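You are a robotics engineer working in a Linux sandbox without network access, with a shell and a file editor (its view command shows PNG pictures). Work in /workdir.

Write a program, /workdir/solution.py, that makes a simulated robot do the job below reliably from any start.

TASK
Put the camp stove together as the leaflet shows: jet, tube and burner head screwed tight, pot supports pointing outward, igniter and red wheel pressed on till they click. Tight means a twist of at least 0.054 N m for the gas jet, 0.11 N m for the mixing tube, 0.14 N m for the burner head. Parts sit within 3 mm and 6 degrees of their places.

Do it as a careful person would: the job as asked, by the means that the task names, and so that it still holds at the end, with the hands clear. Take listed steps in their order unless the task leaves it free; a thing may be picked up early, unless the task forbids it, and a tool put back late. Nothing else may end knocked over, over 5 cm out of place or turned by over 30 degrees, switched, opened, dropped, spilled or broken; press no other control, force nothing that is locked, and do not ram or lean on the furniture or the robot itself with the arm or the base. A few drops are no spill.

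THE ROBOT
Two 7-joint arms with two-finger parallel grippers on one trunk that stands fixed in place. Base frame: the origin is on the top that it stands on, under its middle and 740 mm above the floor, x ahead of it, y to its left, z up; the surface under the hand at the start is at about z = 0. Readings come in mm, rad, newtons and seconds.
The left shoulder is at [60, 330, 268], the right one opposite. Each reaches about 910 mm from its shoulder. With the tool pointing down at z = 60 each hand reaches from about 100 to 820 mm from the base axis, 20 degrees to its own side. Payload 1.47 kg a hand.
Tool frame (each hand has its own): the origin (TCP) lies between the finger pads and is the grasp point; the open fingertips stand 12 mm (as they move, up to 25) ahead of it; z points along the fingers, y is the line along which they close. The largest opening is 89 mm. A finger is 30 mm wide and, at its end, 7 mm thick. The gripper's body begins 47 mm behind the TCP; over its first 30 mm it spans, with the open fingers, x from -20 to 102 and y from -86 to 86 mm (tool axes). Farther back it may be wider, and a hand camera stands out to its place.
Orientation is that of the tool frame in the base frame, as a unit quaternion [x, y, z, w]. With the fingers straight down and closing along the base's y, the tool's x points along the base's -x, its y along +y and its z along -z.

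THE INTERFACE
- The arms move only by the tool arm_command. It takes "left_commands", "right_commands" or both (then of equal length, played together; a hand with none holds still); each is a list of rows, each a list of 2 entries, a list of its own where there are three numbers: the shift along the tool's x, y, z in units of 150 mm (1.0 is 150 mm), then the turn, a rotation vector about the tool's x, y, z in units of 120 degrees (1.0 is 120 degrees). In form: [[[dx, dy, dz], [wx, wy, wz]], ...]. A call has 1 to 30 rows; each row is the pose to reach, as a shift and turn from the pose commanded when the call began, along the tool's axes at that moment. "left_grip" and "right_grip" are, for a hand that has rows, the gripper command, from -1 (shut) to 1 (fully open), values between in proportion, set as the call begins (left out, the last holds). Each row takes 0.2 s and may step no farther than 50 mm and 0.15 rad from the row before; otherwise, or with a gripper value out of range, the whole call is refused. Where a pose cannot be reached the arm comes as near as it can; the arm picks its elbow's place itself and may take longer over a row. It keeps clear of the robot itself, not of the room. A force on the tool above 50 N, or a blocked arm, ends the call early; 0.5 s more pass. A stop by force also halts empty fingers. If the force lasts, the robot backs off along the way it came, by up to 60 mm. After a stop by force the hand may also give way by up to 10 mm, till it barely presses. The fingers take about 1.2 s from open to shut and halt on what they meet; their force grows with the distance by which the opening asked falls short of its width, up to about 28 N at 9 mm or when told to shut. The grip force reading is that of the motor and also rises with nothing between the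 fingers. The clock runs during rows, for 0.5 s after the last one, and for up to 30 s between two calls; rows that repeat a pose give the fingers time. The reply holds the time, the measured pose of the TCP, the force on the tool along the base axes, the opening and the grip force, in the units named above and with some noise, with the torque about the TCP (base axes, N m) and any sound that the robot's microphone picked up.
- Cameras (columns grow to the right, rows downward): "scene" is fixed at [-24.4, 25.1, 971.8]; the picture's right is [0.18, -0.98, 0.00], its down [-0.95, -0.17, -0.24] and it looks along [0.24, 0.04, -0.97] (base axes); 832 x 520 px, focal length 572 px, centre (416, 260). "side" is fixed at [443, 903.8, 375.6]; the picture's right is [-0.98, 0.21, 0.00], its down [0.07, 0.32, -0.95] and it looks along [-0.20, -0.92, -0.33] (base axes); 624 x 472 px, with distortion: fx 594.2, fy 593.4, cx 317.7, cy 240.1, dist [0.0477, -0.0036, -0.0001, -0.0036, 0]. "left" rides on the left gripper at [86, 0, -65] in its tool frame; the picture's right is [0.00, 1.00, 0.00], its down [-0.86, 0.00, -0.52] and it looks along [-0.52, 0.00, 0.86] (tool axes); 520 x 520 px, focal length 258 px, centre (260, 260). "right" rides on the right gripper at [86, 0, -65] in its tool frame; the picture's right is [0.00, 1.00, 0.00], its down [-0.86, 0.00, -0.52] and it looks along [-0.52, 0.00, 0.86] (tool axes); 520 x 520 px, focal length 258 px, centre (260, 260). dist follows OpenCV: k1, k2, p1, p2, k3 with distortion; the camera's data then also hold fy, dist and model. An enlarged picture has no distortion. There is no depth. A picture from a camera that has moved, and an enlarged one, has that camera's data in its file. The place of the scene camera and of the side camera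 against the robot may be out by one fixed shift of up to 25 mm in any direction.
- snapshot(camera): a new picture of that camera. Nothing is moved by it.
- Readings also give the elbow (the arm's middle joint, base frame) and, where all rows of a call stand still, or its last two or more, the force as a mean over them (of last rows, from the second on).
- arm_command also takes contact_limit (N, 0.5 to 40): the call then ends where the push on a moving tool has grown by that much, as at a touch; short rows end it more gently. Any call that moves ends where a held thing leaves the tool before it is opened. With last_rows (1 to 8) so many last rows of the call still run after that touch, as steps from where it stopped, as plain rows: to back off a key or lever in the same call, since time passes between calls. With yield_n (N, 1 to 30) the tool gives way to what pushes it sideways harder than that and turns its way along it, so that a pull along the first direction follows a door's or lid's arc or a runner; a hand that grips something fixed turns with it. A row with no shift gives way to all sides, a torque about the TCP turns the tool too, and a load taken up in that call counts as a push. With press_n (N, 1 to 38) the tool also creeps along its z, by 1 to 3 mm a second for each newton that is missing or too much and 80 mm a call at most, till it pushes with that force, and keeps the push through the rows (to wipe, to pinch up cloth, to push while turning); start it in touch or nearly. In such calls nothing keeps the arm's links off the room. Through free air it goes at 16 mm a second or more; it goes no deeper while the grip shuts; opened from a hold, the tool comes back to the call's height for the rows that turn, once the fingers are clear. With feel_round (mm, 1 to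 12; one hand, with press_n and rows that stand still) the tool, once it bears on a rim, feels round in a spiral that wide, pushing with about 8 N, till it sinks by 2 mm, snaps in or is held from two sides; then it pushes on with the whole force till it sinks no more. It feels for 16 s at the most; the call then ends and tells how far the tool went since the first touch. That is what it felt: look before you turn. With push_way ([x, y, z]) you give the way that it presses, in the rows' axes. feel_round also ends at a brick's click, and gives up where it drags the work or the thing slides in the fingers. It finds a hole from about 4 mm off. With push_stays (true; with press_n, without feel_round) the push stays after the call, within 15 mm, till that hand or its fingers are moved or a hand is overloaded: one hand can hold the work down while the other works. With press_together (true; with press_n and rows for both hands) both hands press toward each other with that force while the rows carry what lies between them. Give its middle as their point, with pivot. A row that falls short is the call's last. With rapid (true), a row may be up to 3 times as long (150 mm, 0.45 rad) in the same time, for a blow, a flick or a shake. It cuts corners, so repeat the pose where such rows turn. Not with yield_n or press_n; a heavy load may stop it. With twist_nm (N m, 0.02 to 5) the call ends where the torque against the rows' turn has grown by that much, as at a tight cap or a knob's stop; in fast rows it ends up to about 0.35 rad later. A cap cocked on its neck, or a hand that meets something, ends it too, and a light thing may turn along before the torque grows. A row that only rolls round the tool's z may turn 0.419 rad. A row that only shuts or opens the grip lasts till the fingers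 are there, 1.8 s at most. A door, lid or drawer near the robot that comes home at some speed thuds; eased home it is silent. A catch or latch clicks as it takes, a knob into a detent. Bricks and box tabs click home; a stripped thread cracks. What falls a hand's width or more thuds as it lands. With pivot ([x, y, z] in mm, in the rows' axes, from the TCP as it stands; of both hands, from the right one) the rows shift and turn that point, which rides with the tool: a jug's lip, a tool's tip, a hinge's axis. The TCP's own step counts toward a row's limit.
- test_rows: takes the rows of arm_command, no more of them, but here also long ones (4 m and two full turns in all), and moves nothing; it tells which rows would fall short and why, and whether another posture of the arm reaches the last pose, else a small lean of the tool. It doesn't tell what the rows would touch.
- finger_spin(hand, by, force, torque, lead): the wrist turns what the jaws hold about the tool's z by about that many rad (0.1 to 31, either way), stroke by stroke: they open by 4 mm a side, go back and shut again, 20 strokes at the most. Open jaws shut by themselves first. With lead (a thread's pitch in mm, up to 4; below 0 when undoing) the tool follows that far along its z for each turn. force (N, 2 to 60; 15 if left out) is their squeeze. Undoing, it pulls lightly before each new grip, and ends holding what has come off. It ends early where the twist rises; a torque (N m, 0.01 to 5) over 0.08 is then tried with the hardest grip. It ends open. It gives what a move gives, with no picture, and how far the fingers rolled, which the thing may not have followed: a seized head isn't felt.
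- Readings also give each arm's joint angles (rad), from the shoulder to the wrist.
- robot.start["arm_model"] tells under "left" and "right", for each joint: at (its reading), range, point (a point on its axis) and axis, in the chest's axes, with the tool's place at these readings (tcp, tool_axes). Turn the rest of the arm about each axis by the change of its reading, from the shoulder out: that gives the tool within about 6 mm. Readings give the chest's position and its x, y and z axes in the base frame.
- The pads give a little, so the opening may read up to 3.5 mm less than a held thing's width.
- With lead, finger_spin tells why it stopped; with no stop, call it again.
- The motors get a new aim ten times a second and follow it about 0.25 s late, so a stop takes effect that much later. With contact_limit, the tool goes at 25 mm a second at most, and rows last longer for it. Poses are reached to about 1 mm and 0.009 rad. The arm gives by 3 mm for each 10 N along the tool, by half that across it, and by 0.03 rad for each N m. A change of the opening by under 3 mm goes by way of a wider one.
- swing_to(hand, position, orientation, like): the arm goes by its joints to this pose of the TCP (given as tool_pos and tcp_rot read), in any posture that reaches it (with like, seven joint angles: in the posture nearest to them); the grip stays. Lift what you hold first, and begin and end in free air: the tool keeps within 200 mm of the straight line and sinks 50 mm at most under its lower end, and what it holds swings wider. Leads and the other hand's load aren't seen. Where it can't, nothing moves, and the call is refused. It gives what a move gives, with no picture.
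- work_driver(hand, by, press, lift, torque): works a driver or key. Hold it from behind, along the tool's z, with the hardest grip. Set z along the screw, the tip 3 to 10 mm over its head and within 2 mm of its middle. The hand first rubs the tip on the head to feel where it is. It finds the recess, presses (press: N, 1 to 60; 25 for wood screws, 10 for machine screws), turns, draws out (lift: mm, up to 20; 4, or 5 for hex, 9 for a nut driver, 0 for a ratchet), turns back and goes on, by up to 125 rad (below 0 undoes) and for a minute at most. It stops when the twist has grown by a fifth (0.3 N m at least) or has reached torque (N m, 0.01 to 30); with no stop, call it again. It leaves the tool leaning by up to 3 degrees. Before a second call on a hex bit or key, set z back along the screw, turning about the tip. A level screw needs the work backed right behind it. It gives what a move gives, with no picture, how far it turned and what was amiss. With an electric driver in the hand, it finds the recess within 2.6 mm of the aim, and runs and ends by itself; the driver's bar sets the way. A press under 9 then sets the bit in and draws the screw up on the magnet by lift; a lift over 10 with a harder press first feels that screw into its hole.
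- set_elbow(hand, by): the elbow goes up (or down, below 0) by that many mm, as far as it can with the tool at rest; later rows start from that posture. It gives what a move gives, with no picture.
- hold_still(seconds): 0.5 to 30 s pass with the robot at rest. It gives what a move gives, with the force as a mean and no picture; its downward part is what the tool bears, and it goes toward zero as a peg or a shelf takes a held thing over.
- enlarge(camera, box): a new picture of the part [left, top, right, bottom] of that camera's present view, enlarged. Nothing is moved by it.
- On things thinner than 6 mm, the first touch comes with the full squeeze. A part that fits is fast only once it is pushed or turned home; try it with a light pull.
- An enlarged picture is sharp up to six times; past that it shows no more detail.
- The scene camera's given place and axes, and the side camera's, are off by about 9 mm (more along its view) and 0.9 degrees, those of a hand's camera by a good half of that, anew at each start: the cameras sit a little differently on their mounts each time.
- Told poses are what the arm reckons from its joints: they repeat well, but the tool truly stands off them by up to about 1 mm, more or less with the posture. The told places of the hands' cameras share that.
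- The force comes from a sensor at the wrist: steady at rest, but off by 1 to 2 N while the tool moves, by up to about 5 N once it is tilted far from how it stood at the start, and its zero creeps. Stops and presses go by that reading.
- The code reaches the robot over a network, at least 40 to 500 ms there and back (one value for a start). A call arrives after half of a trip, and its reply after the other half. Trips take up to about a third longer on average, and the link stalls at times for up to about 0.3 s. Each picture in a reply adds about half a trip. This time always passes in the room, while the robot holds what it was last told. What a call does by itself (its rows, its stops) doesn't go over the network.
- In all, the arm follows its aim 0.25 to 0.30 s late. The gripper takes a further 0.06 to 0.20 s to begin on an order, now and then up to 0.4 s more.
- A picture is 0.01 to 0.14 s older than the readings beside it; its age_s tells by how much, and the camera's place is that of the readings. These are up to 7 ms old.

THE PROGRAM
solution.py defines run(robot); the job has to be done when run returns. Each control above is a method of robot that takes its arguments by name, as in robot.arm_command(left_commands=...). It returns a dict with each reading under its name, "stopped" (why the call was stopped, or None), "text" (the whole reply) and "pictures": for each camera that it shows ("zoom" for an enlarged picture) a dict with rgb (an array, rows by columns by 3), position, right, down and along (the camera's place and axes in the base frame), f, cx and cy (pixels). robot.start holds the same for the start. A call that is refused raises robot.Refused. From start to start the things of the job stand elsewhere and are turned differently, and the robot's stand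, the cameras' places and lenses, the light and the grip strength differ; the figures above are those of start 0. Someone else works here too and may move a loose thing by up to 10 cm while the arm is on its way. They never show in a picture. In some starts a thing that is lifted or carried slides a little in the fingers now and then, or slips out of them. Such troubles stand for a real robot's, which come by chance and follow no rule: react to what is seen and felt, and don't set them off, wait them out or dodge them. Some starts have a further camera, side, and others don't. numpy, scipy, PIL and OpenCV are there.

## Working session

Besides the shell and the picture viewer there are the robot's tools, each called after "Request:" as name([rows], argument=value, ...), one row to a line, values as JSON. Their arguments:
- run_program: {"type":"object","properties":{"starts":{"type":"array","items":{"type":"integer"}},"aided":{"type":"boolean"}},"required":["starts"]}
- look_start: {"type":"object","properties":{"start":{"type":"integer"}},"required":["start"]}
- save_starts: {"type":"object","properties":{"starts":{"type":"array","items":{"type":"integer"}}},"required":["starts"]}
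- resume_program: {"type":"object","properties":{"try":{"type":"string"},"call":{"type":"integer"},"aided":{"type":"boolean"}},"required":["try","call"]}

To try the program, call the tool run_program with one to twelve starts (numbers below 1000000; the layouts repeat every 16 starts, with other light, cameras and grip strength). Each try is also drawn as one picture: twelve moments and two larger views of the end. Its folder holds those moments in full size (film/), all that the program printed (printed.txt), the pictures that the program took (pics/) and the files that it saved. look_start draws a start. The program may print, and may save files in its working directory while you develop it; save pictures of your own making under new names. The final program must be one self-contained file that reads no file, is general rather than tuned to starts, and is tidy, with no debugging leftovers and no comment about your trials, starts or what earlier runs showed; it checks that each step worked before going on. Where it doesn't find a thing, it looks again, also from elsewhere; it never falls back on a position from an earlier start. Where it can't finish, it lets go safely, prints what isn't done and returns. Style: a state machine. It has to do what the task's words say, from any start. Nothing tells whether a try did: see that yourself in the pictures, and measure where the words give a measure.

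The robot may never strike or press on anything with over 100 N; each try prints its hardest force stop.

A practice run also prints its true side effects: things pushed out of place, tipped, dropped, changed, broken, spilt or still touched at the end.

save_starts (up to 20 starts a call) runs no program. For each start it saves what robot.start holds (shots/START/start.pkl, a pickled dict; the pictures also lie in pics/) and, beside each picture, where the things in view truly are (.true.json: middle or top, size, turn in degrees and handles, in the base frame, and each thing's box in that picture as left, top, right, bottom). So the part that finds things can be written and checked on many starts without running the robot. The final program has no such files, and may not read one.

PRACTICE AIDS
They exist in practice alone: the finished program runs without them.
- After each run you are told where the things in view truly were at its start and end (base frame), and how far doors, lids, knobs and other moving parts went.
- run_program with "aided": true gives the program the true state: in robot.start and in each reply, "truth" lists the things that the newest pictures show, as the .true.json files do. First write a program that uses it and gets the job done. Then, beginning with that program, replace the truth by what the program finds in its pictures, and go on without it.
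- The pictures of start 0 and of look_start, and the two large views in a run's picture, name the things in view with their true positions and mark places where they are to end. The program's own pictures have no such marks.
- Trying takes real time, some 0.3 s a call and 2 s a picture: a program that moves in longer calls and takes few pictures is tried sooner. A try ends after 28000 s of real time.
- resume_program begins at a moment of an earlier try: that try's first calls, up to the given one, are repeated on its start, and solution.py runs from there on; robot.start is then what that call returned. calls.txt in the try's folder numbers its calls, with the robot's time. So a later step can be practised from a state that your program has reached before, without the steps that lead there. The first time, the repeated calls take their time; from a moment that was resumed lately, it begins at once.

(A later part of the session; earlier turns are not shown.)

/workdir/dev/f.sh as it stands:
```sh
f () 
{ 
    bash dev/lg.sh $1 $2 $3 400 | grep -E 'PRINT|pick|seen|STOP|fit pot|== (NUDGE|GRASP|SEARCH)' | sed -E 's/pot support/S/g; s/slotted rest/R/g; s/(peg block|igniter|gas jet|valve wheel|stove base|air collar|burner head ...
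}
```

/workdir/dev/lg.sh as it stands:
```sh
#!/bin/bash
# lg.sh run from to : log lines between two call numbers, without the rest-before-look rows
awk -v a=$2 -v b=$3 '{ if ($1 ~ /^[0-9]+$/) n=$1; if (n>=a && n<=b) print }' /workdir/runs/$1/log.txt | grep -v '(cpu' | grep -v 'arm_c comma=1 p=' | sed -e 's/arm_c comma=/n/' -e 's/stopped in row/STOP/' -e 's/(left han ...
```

Request:
run_program(starts=[2002,2005,2008,2010,2001,2003,2006,2007,2009,2011,2012,2015], aided=true)

```text
start 2002: the program ran to its end; ended at 829 s after 585 calls; force stops 0; side effects: none; picture: runs/031_start2002/film.png
truly, at the start (base frame, mm): stove base middle [153.0, 100.0, 17.0], turned -7.0 degrees; air collar middle [410.0, 40.0, 9.0], turned 121.0 degrees; wind guard middle [394.0, 287.0, 7.0], turned 37.0 degrees; pot support middle [167.0, -166.0, 56.0], turned -92.0 degrees; pot support middle [215.0, -168.0, 56.0], turned -92.0 degrees; pot support middle [263.0, -170.0, 56.0], turned -92.0 degrees; pot support middle [311.0, -172.0, 56.0], turned -92.0 degrees; gas jet middle [76.0, -76.0, 8.0], turned 19.0 degrees; mixing tube middle [355.0, 184.0, 29.0], turned -28.0 degrees; burner head middle [148.0, 251.0, 16.0], turned -178.0 degrees; igniter middle [299.0, -263.0, 31.0], turned 27.0 degrees; valve wheel middle [327.0, 74.0, 9.0], turned 139.0 degrees; peg block middle [290.0, -88.0, 11.0], turned -90.0 degrees; leaflet middle [570.0, 56.0, 133.0], turned -93.0 degrees; slotted rest middle [239.0, -168.0, 14.0], turned -92.0 degrees
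truly, at the end (base frame, mm): stove base middle [152.0, 100.0, 17.0], turned -8.0 degrees; air collar middle [154.0, 114.0, 23.0], turned 67.0 degrees; wind guard middle [154.0, 115.0, 66.0], turned 54.0 degrees; pot support middle [195.0, 62.0, 58.0], turned -53.0 degrees; pot support middle [101.0, 74.0, 58.0], turned -143.0 degrees; pot support middle [115.0, 166.0, 58.0], turned 127.0 degrees; pot support middle [206.0, 155.0, 58.0], turned 37.0 degrees; gas jet middle [154.0, 115.0, 34.0], turned 142.0 degrees; mixing tube middle [154.0, 115.0, 43.0], turned 115.0 degrees; burner head middle [154.0, 115.0, 77.0], turned -64.0 degrees; igniter middle [160.0, 161.0, 46.0], turned 113.0 degrees; valve wheel middle [142.0, 24.0, 31.0], turned 161.0 degrees
[80] gas jet: 0.26 N m after 3.01 turns
[86] gas jet: 0.7 mm high, 0.6 mm aside, leaning by 0.0 degrees
[146] mixing tube: 0.20 N m after 2.98 turns
[153] mixing tube: -0.1 mm high, 0.1 mm aside, leaning by 0.1 degrees
[186] air collar: 0.4 mm high, 0.6 mm aside, leaning by 0.3 degrees
[216] wind guard: -0.0 mm high, 0.3 mm aside, leaning by 0.1 degrees
[292] burner head: 0.30 N m after 3.05 turns
[299] burner head: -0.3 mm high, 0.1 mm aside, leaning by 0.1 degrees
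[370] igniter: 0.7 mm high, 0.4 mm aside, leaning by 0.1 degrees
[404] pot support: -0.0 mm high, 0.5 mm aside, leaning by 3.5 degrees
[437] pot support: 0.3 mm high, 0.9 mm aside, leaning by 3.3 degrees
[470] pot support: -0.1 mm high, 0.5 mm aside, leaning by 1.8 degrees
[508] pot support: -0.1 mm high, 0.8 mm aside, leaning by 0.1 degrees
[543] valve wheel: 0.2 mm high, 0.2 mm aside, leaning by 0.3 degrees
[585] The stove is put together.
clock 829.4 calls 585

start 2005: the program ran to its end; ended at 852 s after 608 calls; force stops 0; side effects: none; picture: runs/031_start2005/film.png
truly, at the start (base frame, mm): stove base middle [275.0, 139.0, 17.0], turned -91.0 degrees; air collar middle [415.0, 386.0, 9.0], turned -81.0 degrees; wind guard middle [240.0, 397.0, 7.0], turned 122.0 degrees; pot support middle [216.0, -139.0, 56.0], turned -83.0 degrees; pot support middle [264.0, -133.0, 56.0], turned -83.0 degrees; pot support middle [312.0, -127.0, 56.0], turned -83.0 degrees; pot support middle [359.0, -121.0, 56.0], turned -83.0 degrees; gas jet middle [325.0, -38.0, 8.0], turned 74.0 degrees; mixing tube middle [468.0, 447.0, 29.0], turned 151.0 degrees; burner head middle [425.0, 89.0, 16.0], turned 153.0 degrees; igniter middle [235.0, 281.0, 31.0], turned 47.0 degrees; valve wheel middle [421.0, 28.0, 9.0], turned 13.0 degrees; slotted rest middle [288.0, -129.0, 14.0], turned -83.0 degrees; peg block middle [340.0, 12.0, 11.0], turned -90.0 degrees; leaflet middle [631.0, 255.0, 133.0], turned -84.0 degrees
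truly, at the end (base frame, mm): stove base middle [274.0, 138.0, 17.0], turned -91.0 degrees; air collar middle [290.0, 138.0, 23.0], turned -52.0 degrees; wind guard middle [290.0, 138.0, 66.0], turned 60.0 degrees; pot support middle [243.0, 93.0, 58.0], turned -136.0 degrees; pot support middle [335.0, 92.0, 58.0], turned -45.0 degrees; pot support middle [337.0, 183.0, 58.0], turned 44.0 degrees; pot support middle [243.0, 186.0, 58.0], turned 134.0 degrees; gas jet middle [290.0, 138.0, 34.0], turned -150.0 degrees; mixing tube middle [290.0, 138.0, 43.0], turned -134.0 degrees; burner head middle [290.0, 138.0, 77.0], turned -58.0 degrees; igniter middle [336.0, 138.0, 46.0], turned 76.0 degrees; valve wheel middle [198.0, 139.0, 31.0], turned -122.0 degrees
[77] gas jet: 0.20 N m after 3.01 turns
[84] gas jet: 0.5 mm high, 0.3 mm aside, leaning by 0.1 degrees
[186] mixing tube: 0.21 N m after 2.99 turns
[192] mixing tube: -0.0 mm high, 0.0 mm aside, leaning by 0.1 degrees
[224] air collar: 0.3 mm high, 0.4 mm aside, leaning by 0.6 degrees
[236] grasp: the fingers didn't shut on the wind guard
[266] wind guard: -0.1 mm high, 0.2 mm aside, leaning by 0.1 degrees
[278] grasp: the burner head has left the fingers
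[332] burner head: 0.28 N m after 3.05 turns
[338] burner head: -0.4 mm high, 0.2 mm aside, leaning by 0.1 degrees
[375] igniter: 0.3 mm high, 0.3 mm aside, leaning by 0.1 degrees
[410] pot support: -0.4 mm high, 1.1 mm aside, leaning by 0.3 degrees
[444] pot support: -0.5 mm high, 1.1 mm aside, leaning by 0.6 degrees
[476] pot support: -0.1 mm high, 0.7 mm aside, leaning by 0.3 degrees
[511] pot support: -0.1 mm high, 1.2 mm aside, leaning by 3.5 degrees
[559] valve wheel: 0.2 mm high, 0.1 mm aside, leaning by 0.1 degrees
[608] The stove is put together.
clock 852.0 calls 608

start 2008: the program ran to its end; ended at 748 s after 537 calls; force stops 0; side effects: none; picture: runs/031_start2008/film.png
truly, at the start (base frame, mm): stove base middle [308.0, 76.0, 17.0], turned -107.0 degrees; air collar middle [417.0, 269.0, 9.0], turned -57.0 degrees; wind guard middle [286.0, 406.0, 7.0], turned -92.0 degrees; pot support middle [143.0, -201.0, 56.0], turned -80.0 degrees; pot support middle [191.0, -192.0, 56.0], turned -80.0 degrees; pot support middle [238.0, -184.0, 56.0], turned -80.0 degrees; pot support middle [285.0, -176.0, 56.0], turned -80.0 degrees; gas jet middle [249.0, -53.0, 8.0], turned -162.0 degrees; mixing tube middle [125.0, 235.0, 29.0], turned 33.0 degrees; burner head middle [323.0, 220.0, 16.0], turned -146.0 degrees; igniter middle [443.0, -86.0, 31.0], turned -2.0 degrees; valve wheel middle [406.0, -182.0, 9.0], turned 57.0 degrees; peg block middle [340.0, -88.0, 11.0], turned -90.0 degrees; slotted rest middle [214.0, -187.0, 14.0], turned -80.0 degrees; leaflet middle [599.0, 131.0, 133.0], turned -88.0 degrees
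truly, at the end (base frame, mm): stove base middle [308.0, 76.0, 17.0], turned -107.0 degrees; air collar middle [323.0, 72.0, 23.0], turned 16.0 degrees; wind guard middle [323.0, 72.0, 66.0], turned -125.0 degrees; pot support middle [264.0, 41.0, 58.0], turned -152.0 degrees; pot support middle [380.0, 103.0, 58.0], turned 28.0 degrees; pot support middle [293.0, 129.0, 58.0], turned 118.0 degrees; pot support middle [352.0, 15.0, 58.0], turned -62.0 degrees; gas jet middle [323.0, 72.0, 34.0], turned -17.0 degrees; mixing tube middle [323.0, 72.0, 43.0], turned -180.0 degrees; burner head middle [323.0, 72.0, 77.0], turned -12.0 degrees; igniter middle [367.0, 59.0, 46.0], turned 26.0 degrees; valve wheel middle [235.0, 99.0, 31.0], turned 176.0 degrees
[82] gas jet: 0.24 N m after 3.01 turns
[89] gas jet: 0.5 mm high, 0.3 mm aside, leaning by 0.2 degrees
[142] mixing tube: 0.19 N m after 3.00 turns
[148] mixing tube: -0.1 mm high, 0.1 mm aside, leaning by 0.1 degrees
[184] air collar: -0.0 mm high, 0.4 mm aside, leaning by 0.1 degrees
[216] wind guard: -0.1 mm high, 0.3 mm aside, leaning by 0.0 degrees
[268] burner head: 0.30 N m after 3.04 turns
[275] burner head: -0.2 mm high, 0.2 mm aside, leaning by 0.0 degrees
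[318] igniter: -0.2 mm high, 0.5 mm aside, leaning by 0.3 degrees
[352] pot support: -0.1 mm high, 0.7 mm aside, leaning by 3.1 degrees
[386] pot support: -0.2 mm high, 1.1 mm aside, leaning by 0.5 degrees
[419] pot support: -0.4 mm high, 1.2 mm aside, leaning by 0.5 degrees
[451] pot support: -0.3 mm high, 0.7 mm aside, leaning by 1.5 degrees
[488] valve wheel: -0.0 mm high, 0.1 mm aside, leaning by 0.2 degrees
[537] The stove is put together.
clock 747.5 calls 537

start 2010: the program ran to its end; ended at 409 s after 203 calls; force stops 0; side effects: none; picture: runs/031_start2010/film.png
truly, at the start (base frame, mm): stove base middle [188.0, 23.0, 17.0], turned 174.0 degrees; air collar middle [383.0, 392.0, 9.0], turned -15.0 degrees; wind guard middle [372.0, 216.0, 7.0], turned -155.0 degrees; pot support middle [136.0, -132.0, 56.0], turned -89.0 degrees; pot support middle [184.0, -131.0, 56.0], turned -89.0 degrees; pot support middle [232.0, -130.0, 56.0], turned -89.0 degrees; pot support middle [280.0, -129.0, 56.0], turned -89.0 degrees; gas jet middle [440.0, 49.0, 8.0], turned -128.0 degrees; mixing tube middle [213.0, 301.0, 29.0], turned 143.0 degrees; burner head middle [196.0, 220.0, 16.0], turned -112.0 degrees; igniter middle [327.0, 173.0, 31.0], turned -41.0 degrees; valve wheel middle [323.0, -226.0, 9.0], turned -92.0 degrees; leaflet middle [614.0, -1.0, 133.0], turned -97.0 degrees; peg block middle [340.0, -38.0, 11.0], turned -90.0 degrees; slotted rest middle [208.0, -129.0, 14.0], turned -89.0 degrees
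truly, at the end (base frame, mm): stove base middle [188.0, 23.0, 17.0], turned 174.0 degrees; air collar middle [383.0, 392.0, 9.0], turned -15.0 degrees; wind guard middle [372.0, 216.0, 7.0], turned -155.0 degrees; pot support middle [136.0, -132.0, 56.0], turned -89.0 degrees; pot support middle [184.0, -131.0, 56.0], turned -89.0 degrees; pot support middle [232.0, -130.0, 56.0], turned -89.0 degrees; pot support middle [280.0, -129.0, 56.0], turned -89.0 degrees; gas jet middle [549.0, 308.0, 7.0], turned -10.0 degrees; mixing tube middle [213.0, 301.0, 29.0], turned 143.0 degrees; burner head middle [196.0, 220.0, 16.0], turned -112.0 degrees; igniter middle [327.0, 173.0, 31.0], turned -41.0 degrees; valve wheel middle [323.0, -226.0, 9.0], turned -92.0 degrees
[45] carry: the gas jet has left the fingers
[187] approach: no grip on the gas jet is within reach
[200] approach: no grip on the gas jet is within reach
[203] Not done: gas jet, mixing tube, air collar, wind guard, burner head, igniter, pot support, pot support, pot support, pot support, valve wheel
clock 408.6 calls 203

start 2001: the program ran to its end; ended at 730 s after 536 calls; force stops 0; side effects: none; picture: runs/031_start2001/film.png
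truly, at the start (base frame, mm): stove base middle [214.0, 46.0, 17.0], turned 58.0 degrees; air collar middle [164.0, 346.0, 9.0], turned 165.0 degrees; wind guard middle [388.0, 345.0, 7.0], turned -116.0 degrees; pot support middle [225.0, -242.0, 56.0], turned -90.0 degrees; pot support middle [273.0, -242.0, 56.0], turned -90.0 degrees; pot support middle [321.0, -242.0, 56.0], turned -90.0 degrees; pot support middle [369.0, -243.0, 56.0], turned -90.0 degrees; gas jet middle [357.0, -153.0, 8.0], turned -10.0 degrees; mixing tube middle [404.0, 236.0, 29.0], turned 153.0 degrees; burner head middle [387.0, 137.0, 16.0], turned -47.0 degrees; igniter middle [388.0, 33.0, 31.0], turned 169.0 degrees; valve wheel middle [91.0, -179.0, 9.0], turned -173.0 degrees; leaflet middle [572.0, -41.0, 133.0], turned -79.0 degrees; slotted rest middle [297.0, -241.0, 14.0], turned -90.0 degrees; peg block middle [290.0, -138.0, 11.0], turned -90.0 degrees
truly, at the end (base frame, mm): stove base middle [214.0, 45.0, 17.0], turned 56.0 degrees; air collar middle [201.0, 53.0, 23.0], turned 42.0 degrees; wind guard middle [201.0, 54.0, 66.0], turned -81.0 degrees; pot support middle [214.0, -12.0, 58.0], turned -79.0 degrees; pot support middle [138.0, 41.0, 58.0], turned -169.0 degrees; pot support middle [188.0, 120.0, 58.0], turned 101.0 degrees; pot support middle [265.0, 66.0, 58.0], turned 11.0 degrees; gas jet middle [201.0, 54.0, 34.0], turned 86.0 degrees; mixing tube middle [201.0, 54.0, 43.0], turned -48.0 degrees; burner head middle [201.0, 54.0, 77.0], turned 52.0 degrees; igniter middle [163.0, 79.0, 46.0], turned 31.0 degrees; valve wheel middle [278.0, 3.0, 31.0], turned 109.0 degrees
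[80] gas jet: 0.21 N m after 3.01 turns
[86] gas jet: 0.5 mm high, 0.3 mm aside, leaning by 0.2 degrees
[150] mixing tube: 0.19 N m after 2.99 turns
[156] mixing tube: 0.0 mm high, 0.1 mm aside, leaning by 0.1 degrees
[178] carry: the arm fell short
[198] air collar: 0.2 mm high, 0.3 mm aside, leaning by 0.3 degrees
[227] wind guard: -0.1 mm high, 0.4 mm aside, leaning by 0.0 degrees
[281] burner head: 0.28 N m after 3.05 turns
[287] burner head: -0.3 mm high, 0.2 mm aside, leaning by 0.1 degrees
[321] igniter: 0.1 mm high, 0.2 mm aside, leaning by 0.4 degrees
[358] pot support: -0.1 mm high, 0.1 mm aside, leaning by 3.1 degrees
[390] pot support: -0.1 mm high, 0.8 mm aside, leaning by 0.4 degrees
[423] pot support: -0.3 mm high, 0.4 mm aside, leaning by 0.4 degrees
[457] pot support: -0.3 mm high, 0.9 mm aside, leaning by 3.7 degrees
[494] valve wheel: 0.2 mm high, 0.1 mm aside, leaning by 0.1 degrees
[536] The stove is put together.
clock 730.0 calls 536

start 2003: the program ran to its end; ended at 677 s after 509 calls; force stops 0; side effects: none; picture: runs/031_start2003/film.png
truly, at the start (base frame, mm): stove base middle [272.0, 40.0, 17.0], turned -88.0 degrees; air collar middle [330.0, 370.0, 9.0], turned 167.0 degrees; wind guard middle [21.0, 175.0, 7.0], turned 58.0 degrees; pot support middle [71.0, -146.0, 56.0], turned -105.0 degrees; pot support middle [117.0, -159.0, 56.0], turned -105.0 degrees; pot support middle [164.0, -171.0, 56.0], turned -105.0 degrees; pot support middle [210.0, -183.0, 56.0], turned -105.0 degrees; gas jet middle [214.0, 269.0, 8.0], turned 154.0 degrees; mixing tube middle [252.0, 350.0, 29.0], turned -128.0 degrees; burner head middle [235.0, 207.0, 16.0], turned 94.0 degrees; igniter middle [141.0,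 129.0, 31.0], turned 3.0 degrees; valve wheel middle [177.0, -277.0, 9.0], turned -66.0 degrees; leaflet middle [549.0, 96.0, 133.0], turned -87.0 degrees; peg block middle [290.0, -88.0, 11.0], turned -90.0 degrees; slotted rest middle [141.0, -164.0, 14.0], turned -105.0 degrees
truly, at the end (base frame, mm): stove base middle [272.0, 41.0, 17.0], turned -89.0 degrees; air collar middle [288.0, 41.0, 23.0], turned 108.0 degrees; wind guard middle [288.0, 42.0, 66.0], turned 125.0 degrees; pot support middle [244.0, -5.0, 58.0], turned -133.0 degrees; pot support middle [335.0, -3.0, 58.0], turned -43.0 degrees; pot support middle [242.0, 86.0, 58.0], turned 137.0 degrees; pot support middle [332.0, 89.0, 58.0], turned 47.0 degrees; gas jet middle [288.0, 41.0, 34.0], turned -104.0 degrees; mixing tube middle [288.0, 41.0, 43.0], turned 68.0 degrees; burner head middle [288.0, 41.0, 77.0], turned -134.0 degrees; igniter middle [334.0, 43.0, 46.0], turned 64.0 degrees; valve wheel middle [196.0, 39.0, 31.0], turned 100.0 degrees
[83] gas jet: 0.27 N m after 3.01 turns
[89] gas jet: 0.4 mm high, 0.3 mm aside, leaning by 0.1 degrees
[139] mixing tube: 0.19 N m after 2.97 turns
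[146] mixing tube: -0.1 mm high, 0.1 mm aside, leaning by 0.1 degrees
[179] air collar: 0.5 mm high, 0.6 mm aside, leaning by 0.4 degrees
[208] wind guard: -0.1 mm high, 0.2 mm aside, leaning by 0.1 degrees
[258] burner head: 0.30 N m after 3.06 turns
[265] burner head: -0.3 mm high, 0.1 mm aside, leaning by 0.1 degrees
[301] igniter: 0.3 mm high, 0.4 mm aside, leaning by 0.1 degrees
[334] pot support: -0.2 mm high, 0.9 mm aside, leaning by 0.4 degrees
[368] pot support: -0.3 mm high, 0.7 mm aside, leaning by 0.3 degrees
[400] pot support: -0.5 mm high, 0.6 mm aside, leaning by 0.8 degrees
[432] pot support: -0.4 mm high, 1.4 mm aside, leaning by 0.8 degrees
[467] valve wheel: 0.2 mm high, 0.4 mm aside, leaning by 0.1 degrees
[509] The stove is put together.
clock 676.8 calls 509

start 2006: the program ran to its end; ended at 794 s after 522 calls; force stops 0; side effects: none; picture: runs/031_start2006/film.png
truly, at the start (base frame, mm): stove base middle [363.0, -268.0, 17.0], turned -52.0 degrees; air collar middle [367.0, -45.0, 9.0], turned -114.0 degrees; wind guard middle [99.0, -183.0, 7.0], turned -101.0 degrees; pot support middle [433.0, -550.0, 56.0], turned -46.0 degrees; pot support middle [467.0, -517.0, 56.0], turned -46.0 degrees; pot support middle [502.0, -483.0, 56.0], turned -46.0 degrees; pot support middle [536.0, -450.0, 56.0], turned -46.0 degrees; gas jet middle [231.0, -312.0, 8.0], turned -99.0 degrees; mixing tube middle [494.0, -194.0, 29.0], turned -94.0 degrees; burner head middle [251.0, -141.0, 16.0], turned 111.0 degrees; igniter middle [396.0, -434.0, 31.0], turned 138.0 degrees; valve wheel middle [597.0, -244.0, 9.0], turned -7.0 degrees; leaflet middle [630.0, -34.0, 133.0], turned -47.0 degrees; slotted rest middle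 [484.0, -499.0, 14.0], turned -46.0 degrees; peg block middle [515.0, -317.0, 11.0], turned -45.0 degrees
truly, at the end (base frame, mm): stove base middle [364.0, -268.0, 17.0], turned -52.0 degrees; air collar middle [377.0, -258.0, 23.0], turned -105.0 degrees; wind guard middle [375.0, -259.0, 66.0], turned -144.0 degrees; pot support middle [441.0, -267.0, 58.0], turned -7.0 degrees; pot support middle [384.0, -192.0, 58.0], turned 83.0 degrees; pot support middle [368.0, -325.0, 58.0], turned -97.0 degrees; pot support middle [310.0, -250.0, 58.0], turned 173.0 degrees; gas jet middle [376.0, -259.0, 34.0], turned 38.0 degrees; mixing tube middle [376.0, -259.0, 43.0], turned 109.0 degrees; burner head middle [376.0, -259.0, 77.0], turned -121.0 degrees; igniter middle [412.0, -230.0, 46.0], turned 115.0 degrees; valve wheel middle [304.0, -315.0, 31.0], turned -150.0 degrees
[80] gas jet: 0.21 N m after 3.05 turns
[86] gas jet: 0.5 mm high, 0.3 mm aside, leaning by 0.1 degrees
[137] mixing tube: 0.19 N m after 2.98 turns
[144] mixing tube: -0.1 mm high, 0.1 mm aside, leaning by 0.1 degrees
[174] air collar: 0.2 mm high, 0.3 mm aside, leaning by 0.7 degrees
[213] wind guard: -0.1 mm high, 0.3 mm aside, leaning by 0.1 degrees
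[264] burner head: 0.24 N m after 3.05 turns
[271] burner head: -0.4 mm high, 0.3 mm aside, leaning by 0.1 degrees
[315] igniter: 0.8 mm high, 0.7 mm aside, leaning by 0.2 degrees
[348] pot support: -0.2 mm high, 1.3 mm aside, leaning by 2.0 degrees
[380] pot support: 0.1 mm high, 1.0 mm aside, leaning by 3.9 degrees
[413] pot support: 0.0 mm high, 1.0 mm aside, leaning by 4.2 degrees
[445] pot support: -0.2 mm high, 0.5 mm aside, leaning by 3.9 degrees
[480] valve wheel: 0.4 mm high, 0.3 mm aside, leaning by 0.2 degrees
[522] The stove is put together.
clock 793.6 calls 522

start 2007: the program ran to its end; ended at 1134 s after 622 calls; force stops 0; side effects: none; picture: runs/031_start2007/film.png
truly, at the start (base frame, mm): stove base middle [275.0, 114.0, 17.0], turned 83.0 degrees; air collar middle [475.0, 196.0, 9.0], turned 77.0 degrees; wind guard middle [260.0, 413.0, 7.0], turned -158.0 degrees; pot support middle [210.0, -128.0, 56.0], turned -93.0 degrees; pot support middle [258.0, -131.0, 56.0], turned -93.0 degrees; pot support middle [306.0, -134.0, 56.0], turned -93.0 degrees; pot support middle [354.0, -136.0, 56.0], turned -93.0 degrees; gas jet middle [220.0, 229.0, 8.0], turned 0.0 degrees; mixing tube middle [263.0, 264.0, 29.0], turned -4.0 degrees; burner head middle [73.0, 71.0, 16.0], turned -99.0 degrees; igniter middle [358.0, -249.0, 31.0], turned 141.0 degrees; valve wheel middle [174.0, -13.0, 9.0], turned -23.0 degrees; leaflet middle [635.0, 172.0, 133.0], turned -96.0 degrees; slotted rest middle [282.0, -131.0, 14.0], turned -93.0 degrees; peg block middle [340.0, -38.0, 11.0], turned -90.0 degrees
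truly, at the end (base frame, mm): stove base middle [274.0, 114.0, 17.0], turned 80.0 degrees; air collar middle [260.0, 117.0, 23.0], turned 113.0 degrees; wind guard middle [259.0, 117.0, 66.0], turned 140.0 degrees; pot support middle [204.0, 78.0, 58.0], turned -145.0 degrees; pot support middle [220.0, 27.0, 5.0], turned -131.0 degrees; pot support middle [314.0, 155.0, 58.0], turned 35.0 degrees; pot support middle [298.0, 62.0, 58.0], turned -54.0 degrees; gas jet middle [259.0, 117.0, 34.0], turned 96.0 degrees; mixing tube middle [259.0, 117.0, 43.0], turned 137.0 degrees; burner head middle [259.0, 117.0, 77.0], turned -81.0 degrees; igniter middle [214.0, 125.0, 46.0], turned -79.0 degrees; valve wheel middle [174.0, -13.0, 9.0], turned -23.0 degrees
[92] gas jet: 0.12 N m after 3.00 turns
[98] gas jet: 0.9 mm high, 0.6 mm aside, leaning by 0.0 degrees
[146] mixing tube: 0.19 N m after 2.98 turns
[153] mixing tube: 0.0 mm high, 0.1 mm aside, leaning by 0.1 degrees
[183] air collar: 0.4 mm high, 0.6 mm aside, leaning by 0.4 degrees
[216] wind guard: 0.0 mm high, 0.3 mm aside, leaning by 0.1 degrees
[270] burner head: 0.26 N m after 3.05 turns
[276] burner head: -0.3 mm high, 0.1 mm aside, leaning by 0.2 degrees
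[317] igniter: 0.2 mm high, 0.4 mm aside, leaning by 0.0 degrees
[355] pot support: 0.1 mm high, 1.4 mm aside, leaning by 3.6 degrees
[387] pot support: -0.1 mm high, 0.8 mm aside, leaning by 3.9 degrees
[419] pot support: 0.3 mm high, 0.9 mm aside, leaning by 3.9 degrees
[436] carry: the pot support has left the fingers
[457] grasp: the fingers met something on the way to the pot support
[478] grasp: the fingers met something on the way to the pot support
[498] grasp: the fingers met something on the way to the pot support
[518] grasp: the fingers met something on the way to the pot support
[538] grasp: the fingers met something on the way to the pot support
[558] grasp: the fingers met something on the way to the pot support
[577] grasp: the fingers met something on the way to the pot support
[598] grasp: the fingers met something on the way to the pot support
[618] grasp: the fingers met something on the way to the pot support
[622] Not done: pot support, valve wheel
clock 1133.4 calls 622

start 2009: the program ran to its end; ended at 733 s after 511 calls; force stops 0; side effects: none; picture: runs/031_start2009/film.png
truly, at the start (base frame, mm): stove base middle [248.0, 156.0, 17.0], turned 91.0 degrees; air collar middle [322.0, 285.0, 9.0], turned 90.0 degrees; wind guard middle [230.0, 403.0, 7.0], turned 153.0 degrees; pot support middle [191.0, -124.0, 56.0], turned -87.0 degrees; pot support middle [239.0, -122.0, 56.0], turned -87.0 degrees; pot support middle [287.0, -119.0, 56.0], turned -87.0 degrees; pot support middle [335.0, -117.0, 56.0], turned -87.0 degrees; gas jet middle [264.0, 305.0, 8.0], turned 30.0 degrees; mixing tube middle [316.0, 419.0, 29.0], turned -170.0 degrees; burner head middle [235.0, 10.0, 16.0], turned 20.0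 degrees; igniter middle [179.0, 50.0, 31.0], turned -32.0 degrees; valve wheel middle [420.0, 131.0, 9.0], turned -32.0 degrees; leaflet middle [623.0, 77.0, 133.0], turned -101.0 degrees; slotted rest middle [263.0, -119.0, 14.0], turned -87.0 degrees; peg block middle [340.0, 12.0, 11.0], turned -90.0 degrees
truly, at the end (base frame, mm): stove base middle [249.0, 155.0, 17.0], turned 89.0 degrees; air collar middle [233.0, 156.0, 23.0], turned 119.0 degrees; wind guard middle [233.0, 156.0, 66.0], turned 100.0 degrees; pot support middle [279.0, 108.0, 58.0], turned -46.0 degrees; pot support middle [281.0, 201.0, 58.0], turned 44.0 degrees; pot support middle [186.0, 204.0, 58.0], turned 134.0 degrees; pot support middle [188.0, 110.0, 58.0], turned -136.0 degrees; gas jet middle [233.0, 156.0, 34.0], turned 149.0 degrees; mixing tube middle [233.0, 156.0, 43.0], turned -20.0 degrees; burner head middle [233.0, 156.0, 77.0], turned 121.0 degrees; igniter middle [187.0, 157.0, 46.0], turned -137.0 degrees; valve wheel middle [325.0, 154.0, 31.0], turned 103.0 degrees
[80] gas jet: 0.11 N m after 3.00 turns
[86] gas jet: 0.8 mm high, 0.5 mm aside, leaning by 0.0 degrees
[136] mixing tube: 0.19 N m after 2.98 turns
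[142] mixing tube: 0.1 mm high, 0.1 mm aside, leaning by 0.0 degrees
[172] air collar: 0.7 mm high, 0.8 mm aside, leaning by 0.9 degrees
[201] wind guard: -0.0 mm high, 0.2 mm aside, leaning by 0.0 degrees
[255] burner head: 0.24 N m after 3.05 turns
[261] burner head: -0.4 mm high, 0.2 mm aside, leaning by 0.0 degrees
[299] igniter: -0.1 mm high, 0.1 mm aside, leaning by 0.2 degrees
[334] pot support: 0.2 mm high, 0.6 mm aside, leaning by 2.6 degrees
[366] pot support: -0.2 mm high, 0.5 mm aside, leaning by 1.7 degrees
[399] pot support: -0.2 mm high, 0.8 mm aside, leaning by 2.1 degrees
[432] pot support: -0.1 mm high, 0.4 mm aside, leaning by 3.8 degrees
[469] valve wheel: 1.6 mm high, 0.7 mm aside, leaning by 0.3 degrees
[511] The stove is put together.
clock 732.7 calls 511

start 2011: the program ran to its end; ended at 921 s after 599 calls; force stops 0; side effects: none; picture: runs/031_start2011/film.png
truly, at the start (base frame, mm): stove base middle [247.0, 104.0, 17.0], turned -84.0 degrees; air collar middle [356.0, 280.0, 9.0], turned 101.0 degrees; wind guard middle [417.0, 389.0, 7.0], turned -80.0 degrees; pot support middle [196.0, -122.0, 56.0], turned -95.0 degrees; pot support middle [244.0, -126.0, 56.0], turned -95.0 degrees; pot support middle [291.0, -131.0, 56.0], turned -95.0 degrees; pot support middle [339.0, -135.0, 56.0], turned -95.0 degrees; gas jet middle [181.0, 277.0, 8.0], turned 161.0 degrees; mixing tube middle [195.0, 406.0, 29.0], turned -144.0 degrees; burner head middle [241.0, 265.0, 16.0], turned -160.0 degrees; igniter middle [431.0, -10.0, 31.0], turned 174.0 degrees; valve wheel middle [416.0, -263.0, 9.0], turned -57.0 degrees; leaflet middle [604.0, -20.0, 133.0], turned -85.0 degrees; peg block middle [340.0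, -38.0, 11.0], turned -90.0 degrees; slotted rest middle [268.0, -128.0, 14.0], turned -95.0 degrees
truly, at the end (base frame, mm): stove base middle [247.0, 104.0, 17.0], turned -84.0 degrees; air collar middle [262.0, 106.0, 23.0], turned 139.0 degrees; wind guard middle [263.0, 106.0, 66.0], turned -137.0 degrees; pot support middle [222.0, 56.0, 58.0], turned -129.0 degrees; pot support middle [303.0, 157.0, 58.0], turned 51.0 degrees; pot support middle [212.0, 147.0, 58.0], turned 141.0 degrees; pot support middle [313.0, 65.0, 58.0], turned -39.0 degrees; gas jet middle [262.0, 106.0, 34.0], turned -99.0 degrees; mixing tube middle [262.0, 106.0, 43.0], turned -18.0 degrees; burner head middle [262.0, 106.0, 77.0], turned -109.0 degrees; igniter middle [308.0, 111.0, 46.0], turned -120.0 degrees; valve wheel middle [171.0, 96.0, 31.0], turned 84.0 degrees
[83] gas jet: 0.28 N m after 3.01 turns
[89] gas jet: 0.4 mm high, 0.2 mm aside, leaning by 0.2 degrees
[141] mixing tube: 0.20 N m after 2.98 turns
[147] mixing tube: -0.2 mm high, 0.2 mm aside, leaning by 0.1 degrees
[178] air collar: 0.3 mm high, 0.1 mm aside, leaning by 0.4 degrees
[209] wind guard: -0.2 mm high, 0.7 mm aside, leaning by 0.1 degrees
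[225] carry: the burner head has left the fingers
[334] burner head: 0.30 N m after 3.04 turns
[341] burner head: -0.3 mm high, 0.1 mm aside, leaning by 0.0 degrees
[387] igniter: 0.6 mm high, 0.5 mm aside, leaning by 0.1 degrees
[422] pot support: -0.2 mm high, 0.7 mm aside, leaning by 0.3 degrees
[455] pot support: -0.3 mm high, 0.8 mm aside, leaning by 0.4 degrees
[487] pot support: -0.3 mm high, 1.4 mm aside, leaning by 2.1 degrees
[522] pot support: -0.6 mm high, 1.2 mm aside, leaning by 0.7 degrees
[557] valve wheel: 0.2 mm high, 0.4 mm aside, leaning by 0.3 degrees
[599] The stove is put together.
clock 921.0 calls 599

start 2012: the program ran to its end; ended at 763 s after 540 calls; force stops 0; side effects: none; picture: runs/031_start2012/film.png
truly, at the start (base frame, mm): stove base middle [266.0, 71.0, 17.0], turned 102.0 degrees; air collar middle [171.0, 294.0, 9.0], turned 93.0 degrees; wind guard middle [213.0, 224.0, 7.0], turned -171.0 degrees; pot support middle [317.0, -192.0, 56.0], turned -111.0 degrees; pot support middle [362.0, -209.0, 56.0], turned -111.0 degrees; pot support middle [407.0, -226.0, 56.0], turned -111.0 degrees; pot support middle [452.0, -243.0, 56.0], turned -111.0 degrees; gas jet middle [411.0, 67.0, 8.0], turned -59.0 degrees; mixing tube middle [491.0, 72.0, 29.0], turned 37.0 degrees; burner head middle [344.0, 259.0, 16.0], turned -88.0 degrees; igniter middle [132.0, -99.0, 31.0], turned 94.0 degrees; valve wheel middle [403.0, -99.0, 9.0], turned -47.0 degrees; slotted rest middle [385.0, -216.0, 14.0], turned -111.0 degrees; peg block middle [340.0, -88.0, 11.0], turned -90.0 degrees; leaflet middle [645.0, 98.0, 133.0], turned -84.0 degrees
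truly, at the end (base frame, mm): stove base middle [265.0, 71.0, 17.0], turned 103.0 degrees; air collar middle [251.0, 67.0, 23.0], turned 46.0 degrees; wind guard middle [250.0, 68.0, 66.0], turned -146.0 degrees; pot support middle [196.0, 102.0, 58.0], turned 148.0 degrees; pot support middle [285.0, 123.0, 58.0], turned 58.0 degrees; pot support middle [217.0, 13.0, 58.0], turned -121.0 degrees; pot support middle [305.0, 34.0, 58.0], turned -32.0 degrees; gas jet middle [250.0, 67.0, 34.0], turned 73.0 degrees; mixing tube middle [250.0, 67.0, 43.0], turned 176.0 degrees; burner head middle [250.0, 67.0, 77.0], turned 37.0 degrees; igniter middle [206.0, 57.0, 46.0], turned -118.0 degrees; valve wheel middle [340.0, 88.0, 31.0], turned -33.0 degrees
[86] gas jet: 0.24 N m after 3.01 turns
[93] gas jet: 0.7 mm high, 0.4 mm aside, leaning by 0.1 degrees
[150] mixing tube: 0.19 N m after 3.00 turns
[157] mixing tube: 0.3 mm high, 0.2 mm aside, leaning by 0.2 degrees
[189] air collar: 0.3 mm high, 0.3 mm aside, leaning by 0.4 degrees
[218] wind guard: -0.2 mm high, 0.2 mm aside, leaning by 0.1 degrees
[266] burner head: 0.26 N m after 3.04 turns
[272] burner head: -0.3 mm high, 0.3 mm aside, leaning by 0.1 degrees
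[310] igniter: 0.1 mm high, 0.3 mm aside, leaning by 0.4 degrees
[343] pot support: -0.4 mm high, 0.8 mm aside, leaning by 0.4 degrees
[377] pot support: -0.3 mm high, 0.7 mm aside, leaning by 0.2 degrees
[409] pot support: -0.5 mm high, 0.9 mm aside, leaning by 1.9 degrees
[443] pot support: -0.4 mm high, 0.3 mm aside, leaning by 0.5 degrees
[491] valve wheel: 0.1 mm high, 0.2 mm aside, leaning by 0.1 degrees
[540] The stove is put together.
clock 762.7 calls 540

start 2015: the program ran to its end; ended at 813 s after 536 calls; force stops 0; side effects: none; picture: runs/031_start2015/film.png
truly, at the start (base frame, mm): stove base middle [287.0, 56.0, 17.0], turned -89.0 degrees; air collar middle [220.0, -70.0, 9.0], turned -126.0 degrees; wind guard middle [232.0, 289.0, 7.0], turned -107.0 degrees; pot support middle [217.0, -240.0, 56.0], turned -86.0 degrees; pot support middle [265.0, -237.0, 56.0], turned -86.0 degrees; pot support middle [313.0, -234.0, 56.0], turned -86.0 degrees; pot support middle [361.0, -230.0, 56.0], turned -86.0 degrees; gas jet middle [467.0, -12.0, 8.0], turned -115.0 degrees; mixing tube middle [416.0, 153.0, 29.0], turned 74.0 degrees; burner head middle [406.0, 248.0, 16.0], turned -28.0 degrees; igniter middle [233.0, 163.0, 31.0], turned -50.0 degrees; valve wheel middle [508.0, -200.0, 9.0], turned 18.0 degrees; slotted rest middle [289.0, -234.0, 14.0], turned -86.0 degrees; peg block middle [340.0, -88.0, 11.0], turned -90.0 degrees; leaflet middle [597.0, 89.0, 133.0], turned -88.0 degrees
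truly, at the end (base frame, mm): stove base middle [287.0, 54.0, 17.0], turned -92.0 degrees; air collar middle [303.0, 53.0, 23.0], turned -52.0 degrees; wind guard middle [302.0, 54.0, 66.0], turned -159.0 degrees; pot support middle [255.0, 10.0, 58.0], turned -137.0 degrees; pot support middle [346.0, 7.0, 58.0], turned -48.0 degrees; pot support middle [351.0, 99.0, 58.0], turned 43.0 degrees; pot support middle [259.0, 101.0, 58.0], turned 133.0 degrees; gas jet middle [302.0, 54.0, 34.0], turned -176.0 degrees; mixing tube middle [302.0, 54.0, 43.0], turned -33.0 degrees; burner head middle [302.0, 54.0, 77.0], turned 87.0 degrees; igniter middle [348.0, 52.0, 46.0], turned -22.0 degrees; valve wheel middle [210.0, 57.0, 31.0], turned -75.0 degrees
[79] gas jet: 0.10 N m after 2.98 turns
[86] gas jet: 0.8 mm high, 0.5 mm aside, leaning by 0.1 degrees
[151] mixing tube: 0.20 N m after 3.00 turns
[158] mixing tube: 0.1 mm high, 0.1 mm aside, leaning by 0.0 degrees
[188] air collar: 0.4 mm high, 0.7 mm aside, leaning by 0.1 degrees
[220] wind guard: -0.1 mm high, 0.3 mm aside, leaning by 0.1 degrees
[271] burner head: 0.27 N m after 3.05 turns
[278] burner head: -0.3 mm high, 0.1 mm aside, leaning by 0.0 degrees
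[319] igniter: 0.0 mm high, 0.4 mm aside, leaning by 0.4 degrees
[355] pot support: -0.1 mm high, 0.2 mm aside, leaning by 0.3 degrees
[387] pot support: -0.3 mm high, 0.8 mm aside, leaning by 0.3 degrees
[420] pot support: -0.6 mm high, 0.9 mm aside, leaning by 0.8 degrees
[456] pot support: -0.1 mm high, 1.5 mm aside, leaning by 4.3 degrees
[494] valve wheel: 0.3 mm high, 0.4 mm aside, leaning by 0.4 degrees
[536] The stove is put together.
clock 812.8 calls 536
```

```bash
cd /workdir && bash dev/lg.sh 031_start2010 36 60 210; echo ....; source dev/f.sh; f 031_start2010 60 203 | cut -c1-200 | head -90
```

```text
 [37] fit gas jet q=0.87 p=[439.8 49.6 0. ] yaw=81.9 tilt=0.0 moved=[-0.6 0. 0. ] ERR=[-0.2 0.6 -0. ]
 pick gas jet right cost=16.6 p=[439.8 49.6 28.1] r=537 roll=-53 lean=0 push=[]
== GRASP gas jet effort=4
 39 t=82 r n2 conta=8 p=[439.4 49.5 28.2] yaw=-8 tilt=0.3 F=[0. 0. 0.] Tz=0.000 w=27.6 j7=55 j3=4 
 40 t=84 r n1 grip=-1.0 p=[439.3 49.4 28. ] yaw=-8 tilt=0.3 F=[0. 0.2 0.1] Tz=0.010 w=14.0 j7=55 j3=4 
 41 t=85 r n5 p=[440.1 49.4 58.3] yaw=-8 tilt=0.3 F=[-0.1 0. -0.2] Tz=0.000 w=14.0 j7=54 j3=4 
 [43] fit gas jet q=0.77 p=[441.2 49.5 30.9] yaw=81.9 tilt=0.5 moved=[0.7 0.1 0.6] ERR=[1.3 0.5 0.9]
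== CARRY gas jet effort=5
 44 t=89 r n3 p=[438.8 48.7 181.9] yaw=-8 tilt=0.3 F=[0. -0.4 -0.2] Tz=0.000 w=14.0 j7=54 j3=5 
 45 t=91 r swing p=[299.6 49.4 194.6] yaw=70 tilt=0.3 F=[-0.5 1. 0.1] Tz=0.000 w=0.0 j7=-12 j3=8 stopped the held thing left the tool; the commanded pose is now the measured ['heard: thud']
PRINT carry: the gas jet has left the fingers
== RECOVER gas jet effort=6
 46 t=93 r n1 grip=-0.82 p=[301.6 48.4 194.5] yaw=70 tilt=0.3 F=[0. 0.1 0. ] Tz=0.000 w=8.1 j7=-12 j3=8 
 48 t=96 r n1 grip=1.0 p=[301.4 48.7 200.3] yaw=70 tilt=0.3 F=[-0.1 -0.1 -0.1] Tz=0.000 w=88.8 j7=-12 j3=8 
 [50] seen: stove base [186.9 8.4] ERR=[0.5 0.6 1.2]; peg block [340.7 -38.1] ERR=[0.7 -0.1 -0.5]; burner head [203.7 217.7] ERR=[7.7 -2.3 -0.5]; igniter [327.5 173.6] ERR=[0.6 0.6 2.5]; gas jet [494.7 78.1] ER
== NEXT gas jet effort=7
== APPROACH gas jet effort=8
 pick gas jet right cost=84.9 p=[501.4 49.6 23.2] r=582 roll=141 lean=0 push=[-1.6 44. 0. ]
 51 t=108 r swing p=[501.4 49.7 199.9] yaw=-178 tilt=0.3 F=[0. 0.2 0.1] Tz=0.000 w=88.8 j7=-141 j3=3 
 52 t=109 r n1 grip=1.0 p=[501.1 49.9 200.1] yaw=-178 tilt=0.3 F=[-0.3 0. 0.1] Tz=0.000 w=88.8 j7=-141 j3=3 
 [54] seen: gas jet [498.8 82.9] ERR=[2.9 -0.8 -1. ] | missing: []
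== AIM gas jet effort=9
 pick gas jet right cost=74.4 p=[493.2 73.1 26.5] r=592 roll=152 lean=0 push=[]
 55 t=116 r n2 p=[493.4 73.2 200.5] yaw=-165 tilt=0.2 F=[0.2 0. 0.2] Tz=0.010 w=88.8 j7=-151 j3=5 
 56 t=118 r n4 grip=-0.33 p=[493.8 73.6 61.6] yaw=-165 tilt=0.0 F=[0.3 0. 0.3] Tz=0.000 w=29.7 j7=-150 j3=4 
 pick gas jet right cost=76.6 p=[497.1 97.7 37.6] r=612 roll=121 lean=0 push=[-11.2 -42.6 0. ]
== AIM gas jet effort=10
 pick gas jet right cost=76.6 p=[497.1 97.7 37.6] r=612 roll=121 lean=0 push=[-11.2 -42.6 0. ]
 59 t=127 r n3 p=[493. 73.2 180.2] yaw=-165 tilt=0.0 F=[-0.3 0.2 0.1] Tz=0.000 w=29.7 j7=-150 j3=6 
 60 t=128 r swing p=[497.2 97.6 180.2] yaw=165 tilt=0.1 F=[-0.2 0.3 0.2] Tz=0.000 w=29.7 j7=-120 j3=2 
....
 pick gas jet right cost=41.6 p=[492.8 75.4 28.8] r=593 roll=153 lean=10 push=[]
 pick gas jet right cost=41.6 p=[492.8 75.4 28.8] r=593 roll=153 lean=10 push=[]
 pick gas jet right cost=80.6 p=[493.5 44. 23.2] r=573 roll=137 lean=0 push=[1.5 44. 0. ]
 pick gas jet right cost=80.6 p=[493.5 44. 23.2] r=573 roll=137 lean=0 push=[1.5 44. 0. ]
 pick gas jet right cost=77.3 p=[489.2 44.7 34.6] r=570 roll=136 lean=0 push=[2.1 43.9 0. ]
== NUDGE gas jet effort=13
 [81] seen:   | missing: []
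 pick gas jet right cost=81.3 p=[505.2 74.4 23.2] r=601 roll=149 lean=0 push=[-8.9 43.1 0. ]
 [84] seen: | missing: []
 pick gas jet right cost=82.9 p=[498.6 79.1 29.1] r=600 roll=150 lean=0 push=[-9.7 42.9 0. ]
 pick gas jet right cost=81.3 p=[499.8 73.5 23.2] r=597 roll=138 lean=0 push=[-0.2 44. 0. ]
== NUDGE gas jet effort=18
 92 t=197 r n3 conta=5 p=[500.5 73.5 26.1] yaw=-180 tilt=0.0 F=[0.5 0.3 0.7] Tz=0.010 w=4.8 j7=-138 j3=-0 STOP 3 touch
 [99] seen:  | missing: []
 pick gas jet right cost=80.8 p=[513. 167.7 23.2] r=673 roll=107 lean=0 push=[-19. -39.7 0. ]
 [102] seen: | missing: []
 pick gas jet right cost=46.0 p=[492.9 135.1 30.7] r=635 roll=168 lean=35 push=[]
 pick gas jet left cost=46.5 p=[491.7 134.2 26.7] r=474 roll=-121 lean=0 push=[]
 [112] seen:  | missing: []
 pick gas jet left cost=78.8 p=[500.7 108.4 23.2] r=493 roll=-150 lean=0 push=[-2.2 43.9 0. ]
 pick gas jet left cost=80.2 p=[499.9 168.7 23.2] r=469 roll=-87 lean=0 push=[-12.9 -42.1 0. ]
 [121] seen:  | missing: []
 pick gas jet left cost=63.7 p=[496.8 136.8 26.5] r=478 roll=70 lean=0 push=[]
 pick gas jet left cost=47.4 p=[497.1 132.5 30.7] r=480 roll=-102 lean=35 push=[]
 pick gas jet left cost=47.4 p=[497.1 132.5 30.7] r=480 roll=-102 lean=35 push=[]
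 pick gas jet left cost=46.6 p=[498. 133.8 28.8] r=480 roll=-102 lean=10 push=[]
 [134] seen:  | missing: []
 pick gas jet left cost=60.1 p=[502.4 143.4 30.6] r=480 roll=71 lean=0 push=[]
 pick gas jet left cost=47.7 p=[497.4 133.5 28.8] r=480 roll=-101 lean=10 push=[]
 pick gas jet left cost=47.7 p=[497.4 133.5 28.8] r=480 roll=-101 lean=10 push=[]
 pick gas jet left cost=40.2 p=[489.9 136.5 26.4] r=471 roll=-131 lean=0 push=[]
== GRASP gas jet effort=34
 158 t=323 l n4 conta=4 p=[552. 324.2 25.7] yaw=-101 tilt=70.1 F=[2.7 1.2 2.9] Tz=-0.320 w=16.1 j7=-150 j3=0 STOP 4 touch
 pick gas jet left cost=7.3 p=[548.4 300.6 26.6] r=489 roll=-96 lean=0 push=[]
 [165] seen: | missing: []
 pick gas jet left cost=73.1 p=[581.4 314. 23.2] r=522 roll=115 lean=0 push=[-40.4 -17.5 0. ]
 pick gas jet left cost=50.8 p=[550.4 305.1 26.5] r=491 roll=-80 lean=0 push=[]
 pick gas jet left cost=50.8 p=[550.4 305.1 26.5] r=491 roll=-80 lean=0 push=[]
 pick gas jet left cost=42.5 p=[547.2 320.5 26.6] r=487 roll=105 lean=0 push=[]
 pick gas jet left cost=42.5 p=[547.2 320.5 26.6] r=487 roll=105 lean=0 push=[]
 pick gas jet left cost=63.1 p=[548.3 313.7 30.9] r=489 roll=-71 lean=0 push=[]
 pick gas jet left cost=63.1 p=[548.3 313.7 30.9] r=489 roll=-71 lean=0 push=[]
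== SEARCH gas jet effort=44
 [187] seen: | missing: []
PRINT approach: no grip on the gas jet is within reach
 [191] seen: | missing: ['gas jet']
== SEARCH gas jet effort=54
 [192] seen: | missing: ['gas jet']
 [196] seen: | missing: ['gas jet']
 [200] seen: | missing: []
PRINT approach: no grip on the gas jet is within reach
PRINT Not done: gas jet, mixing tube, air collar, wind guard, burner head, igniter, S, S, S, S, valve wheel
```

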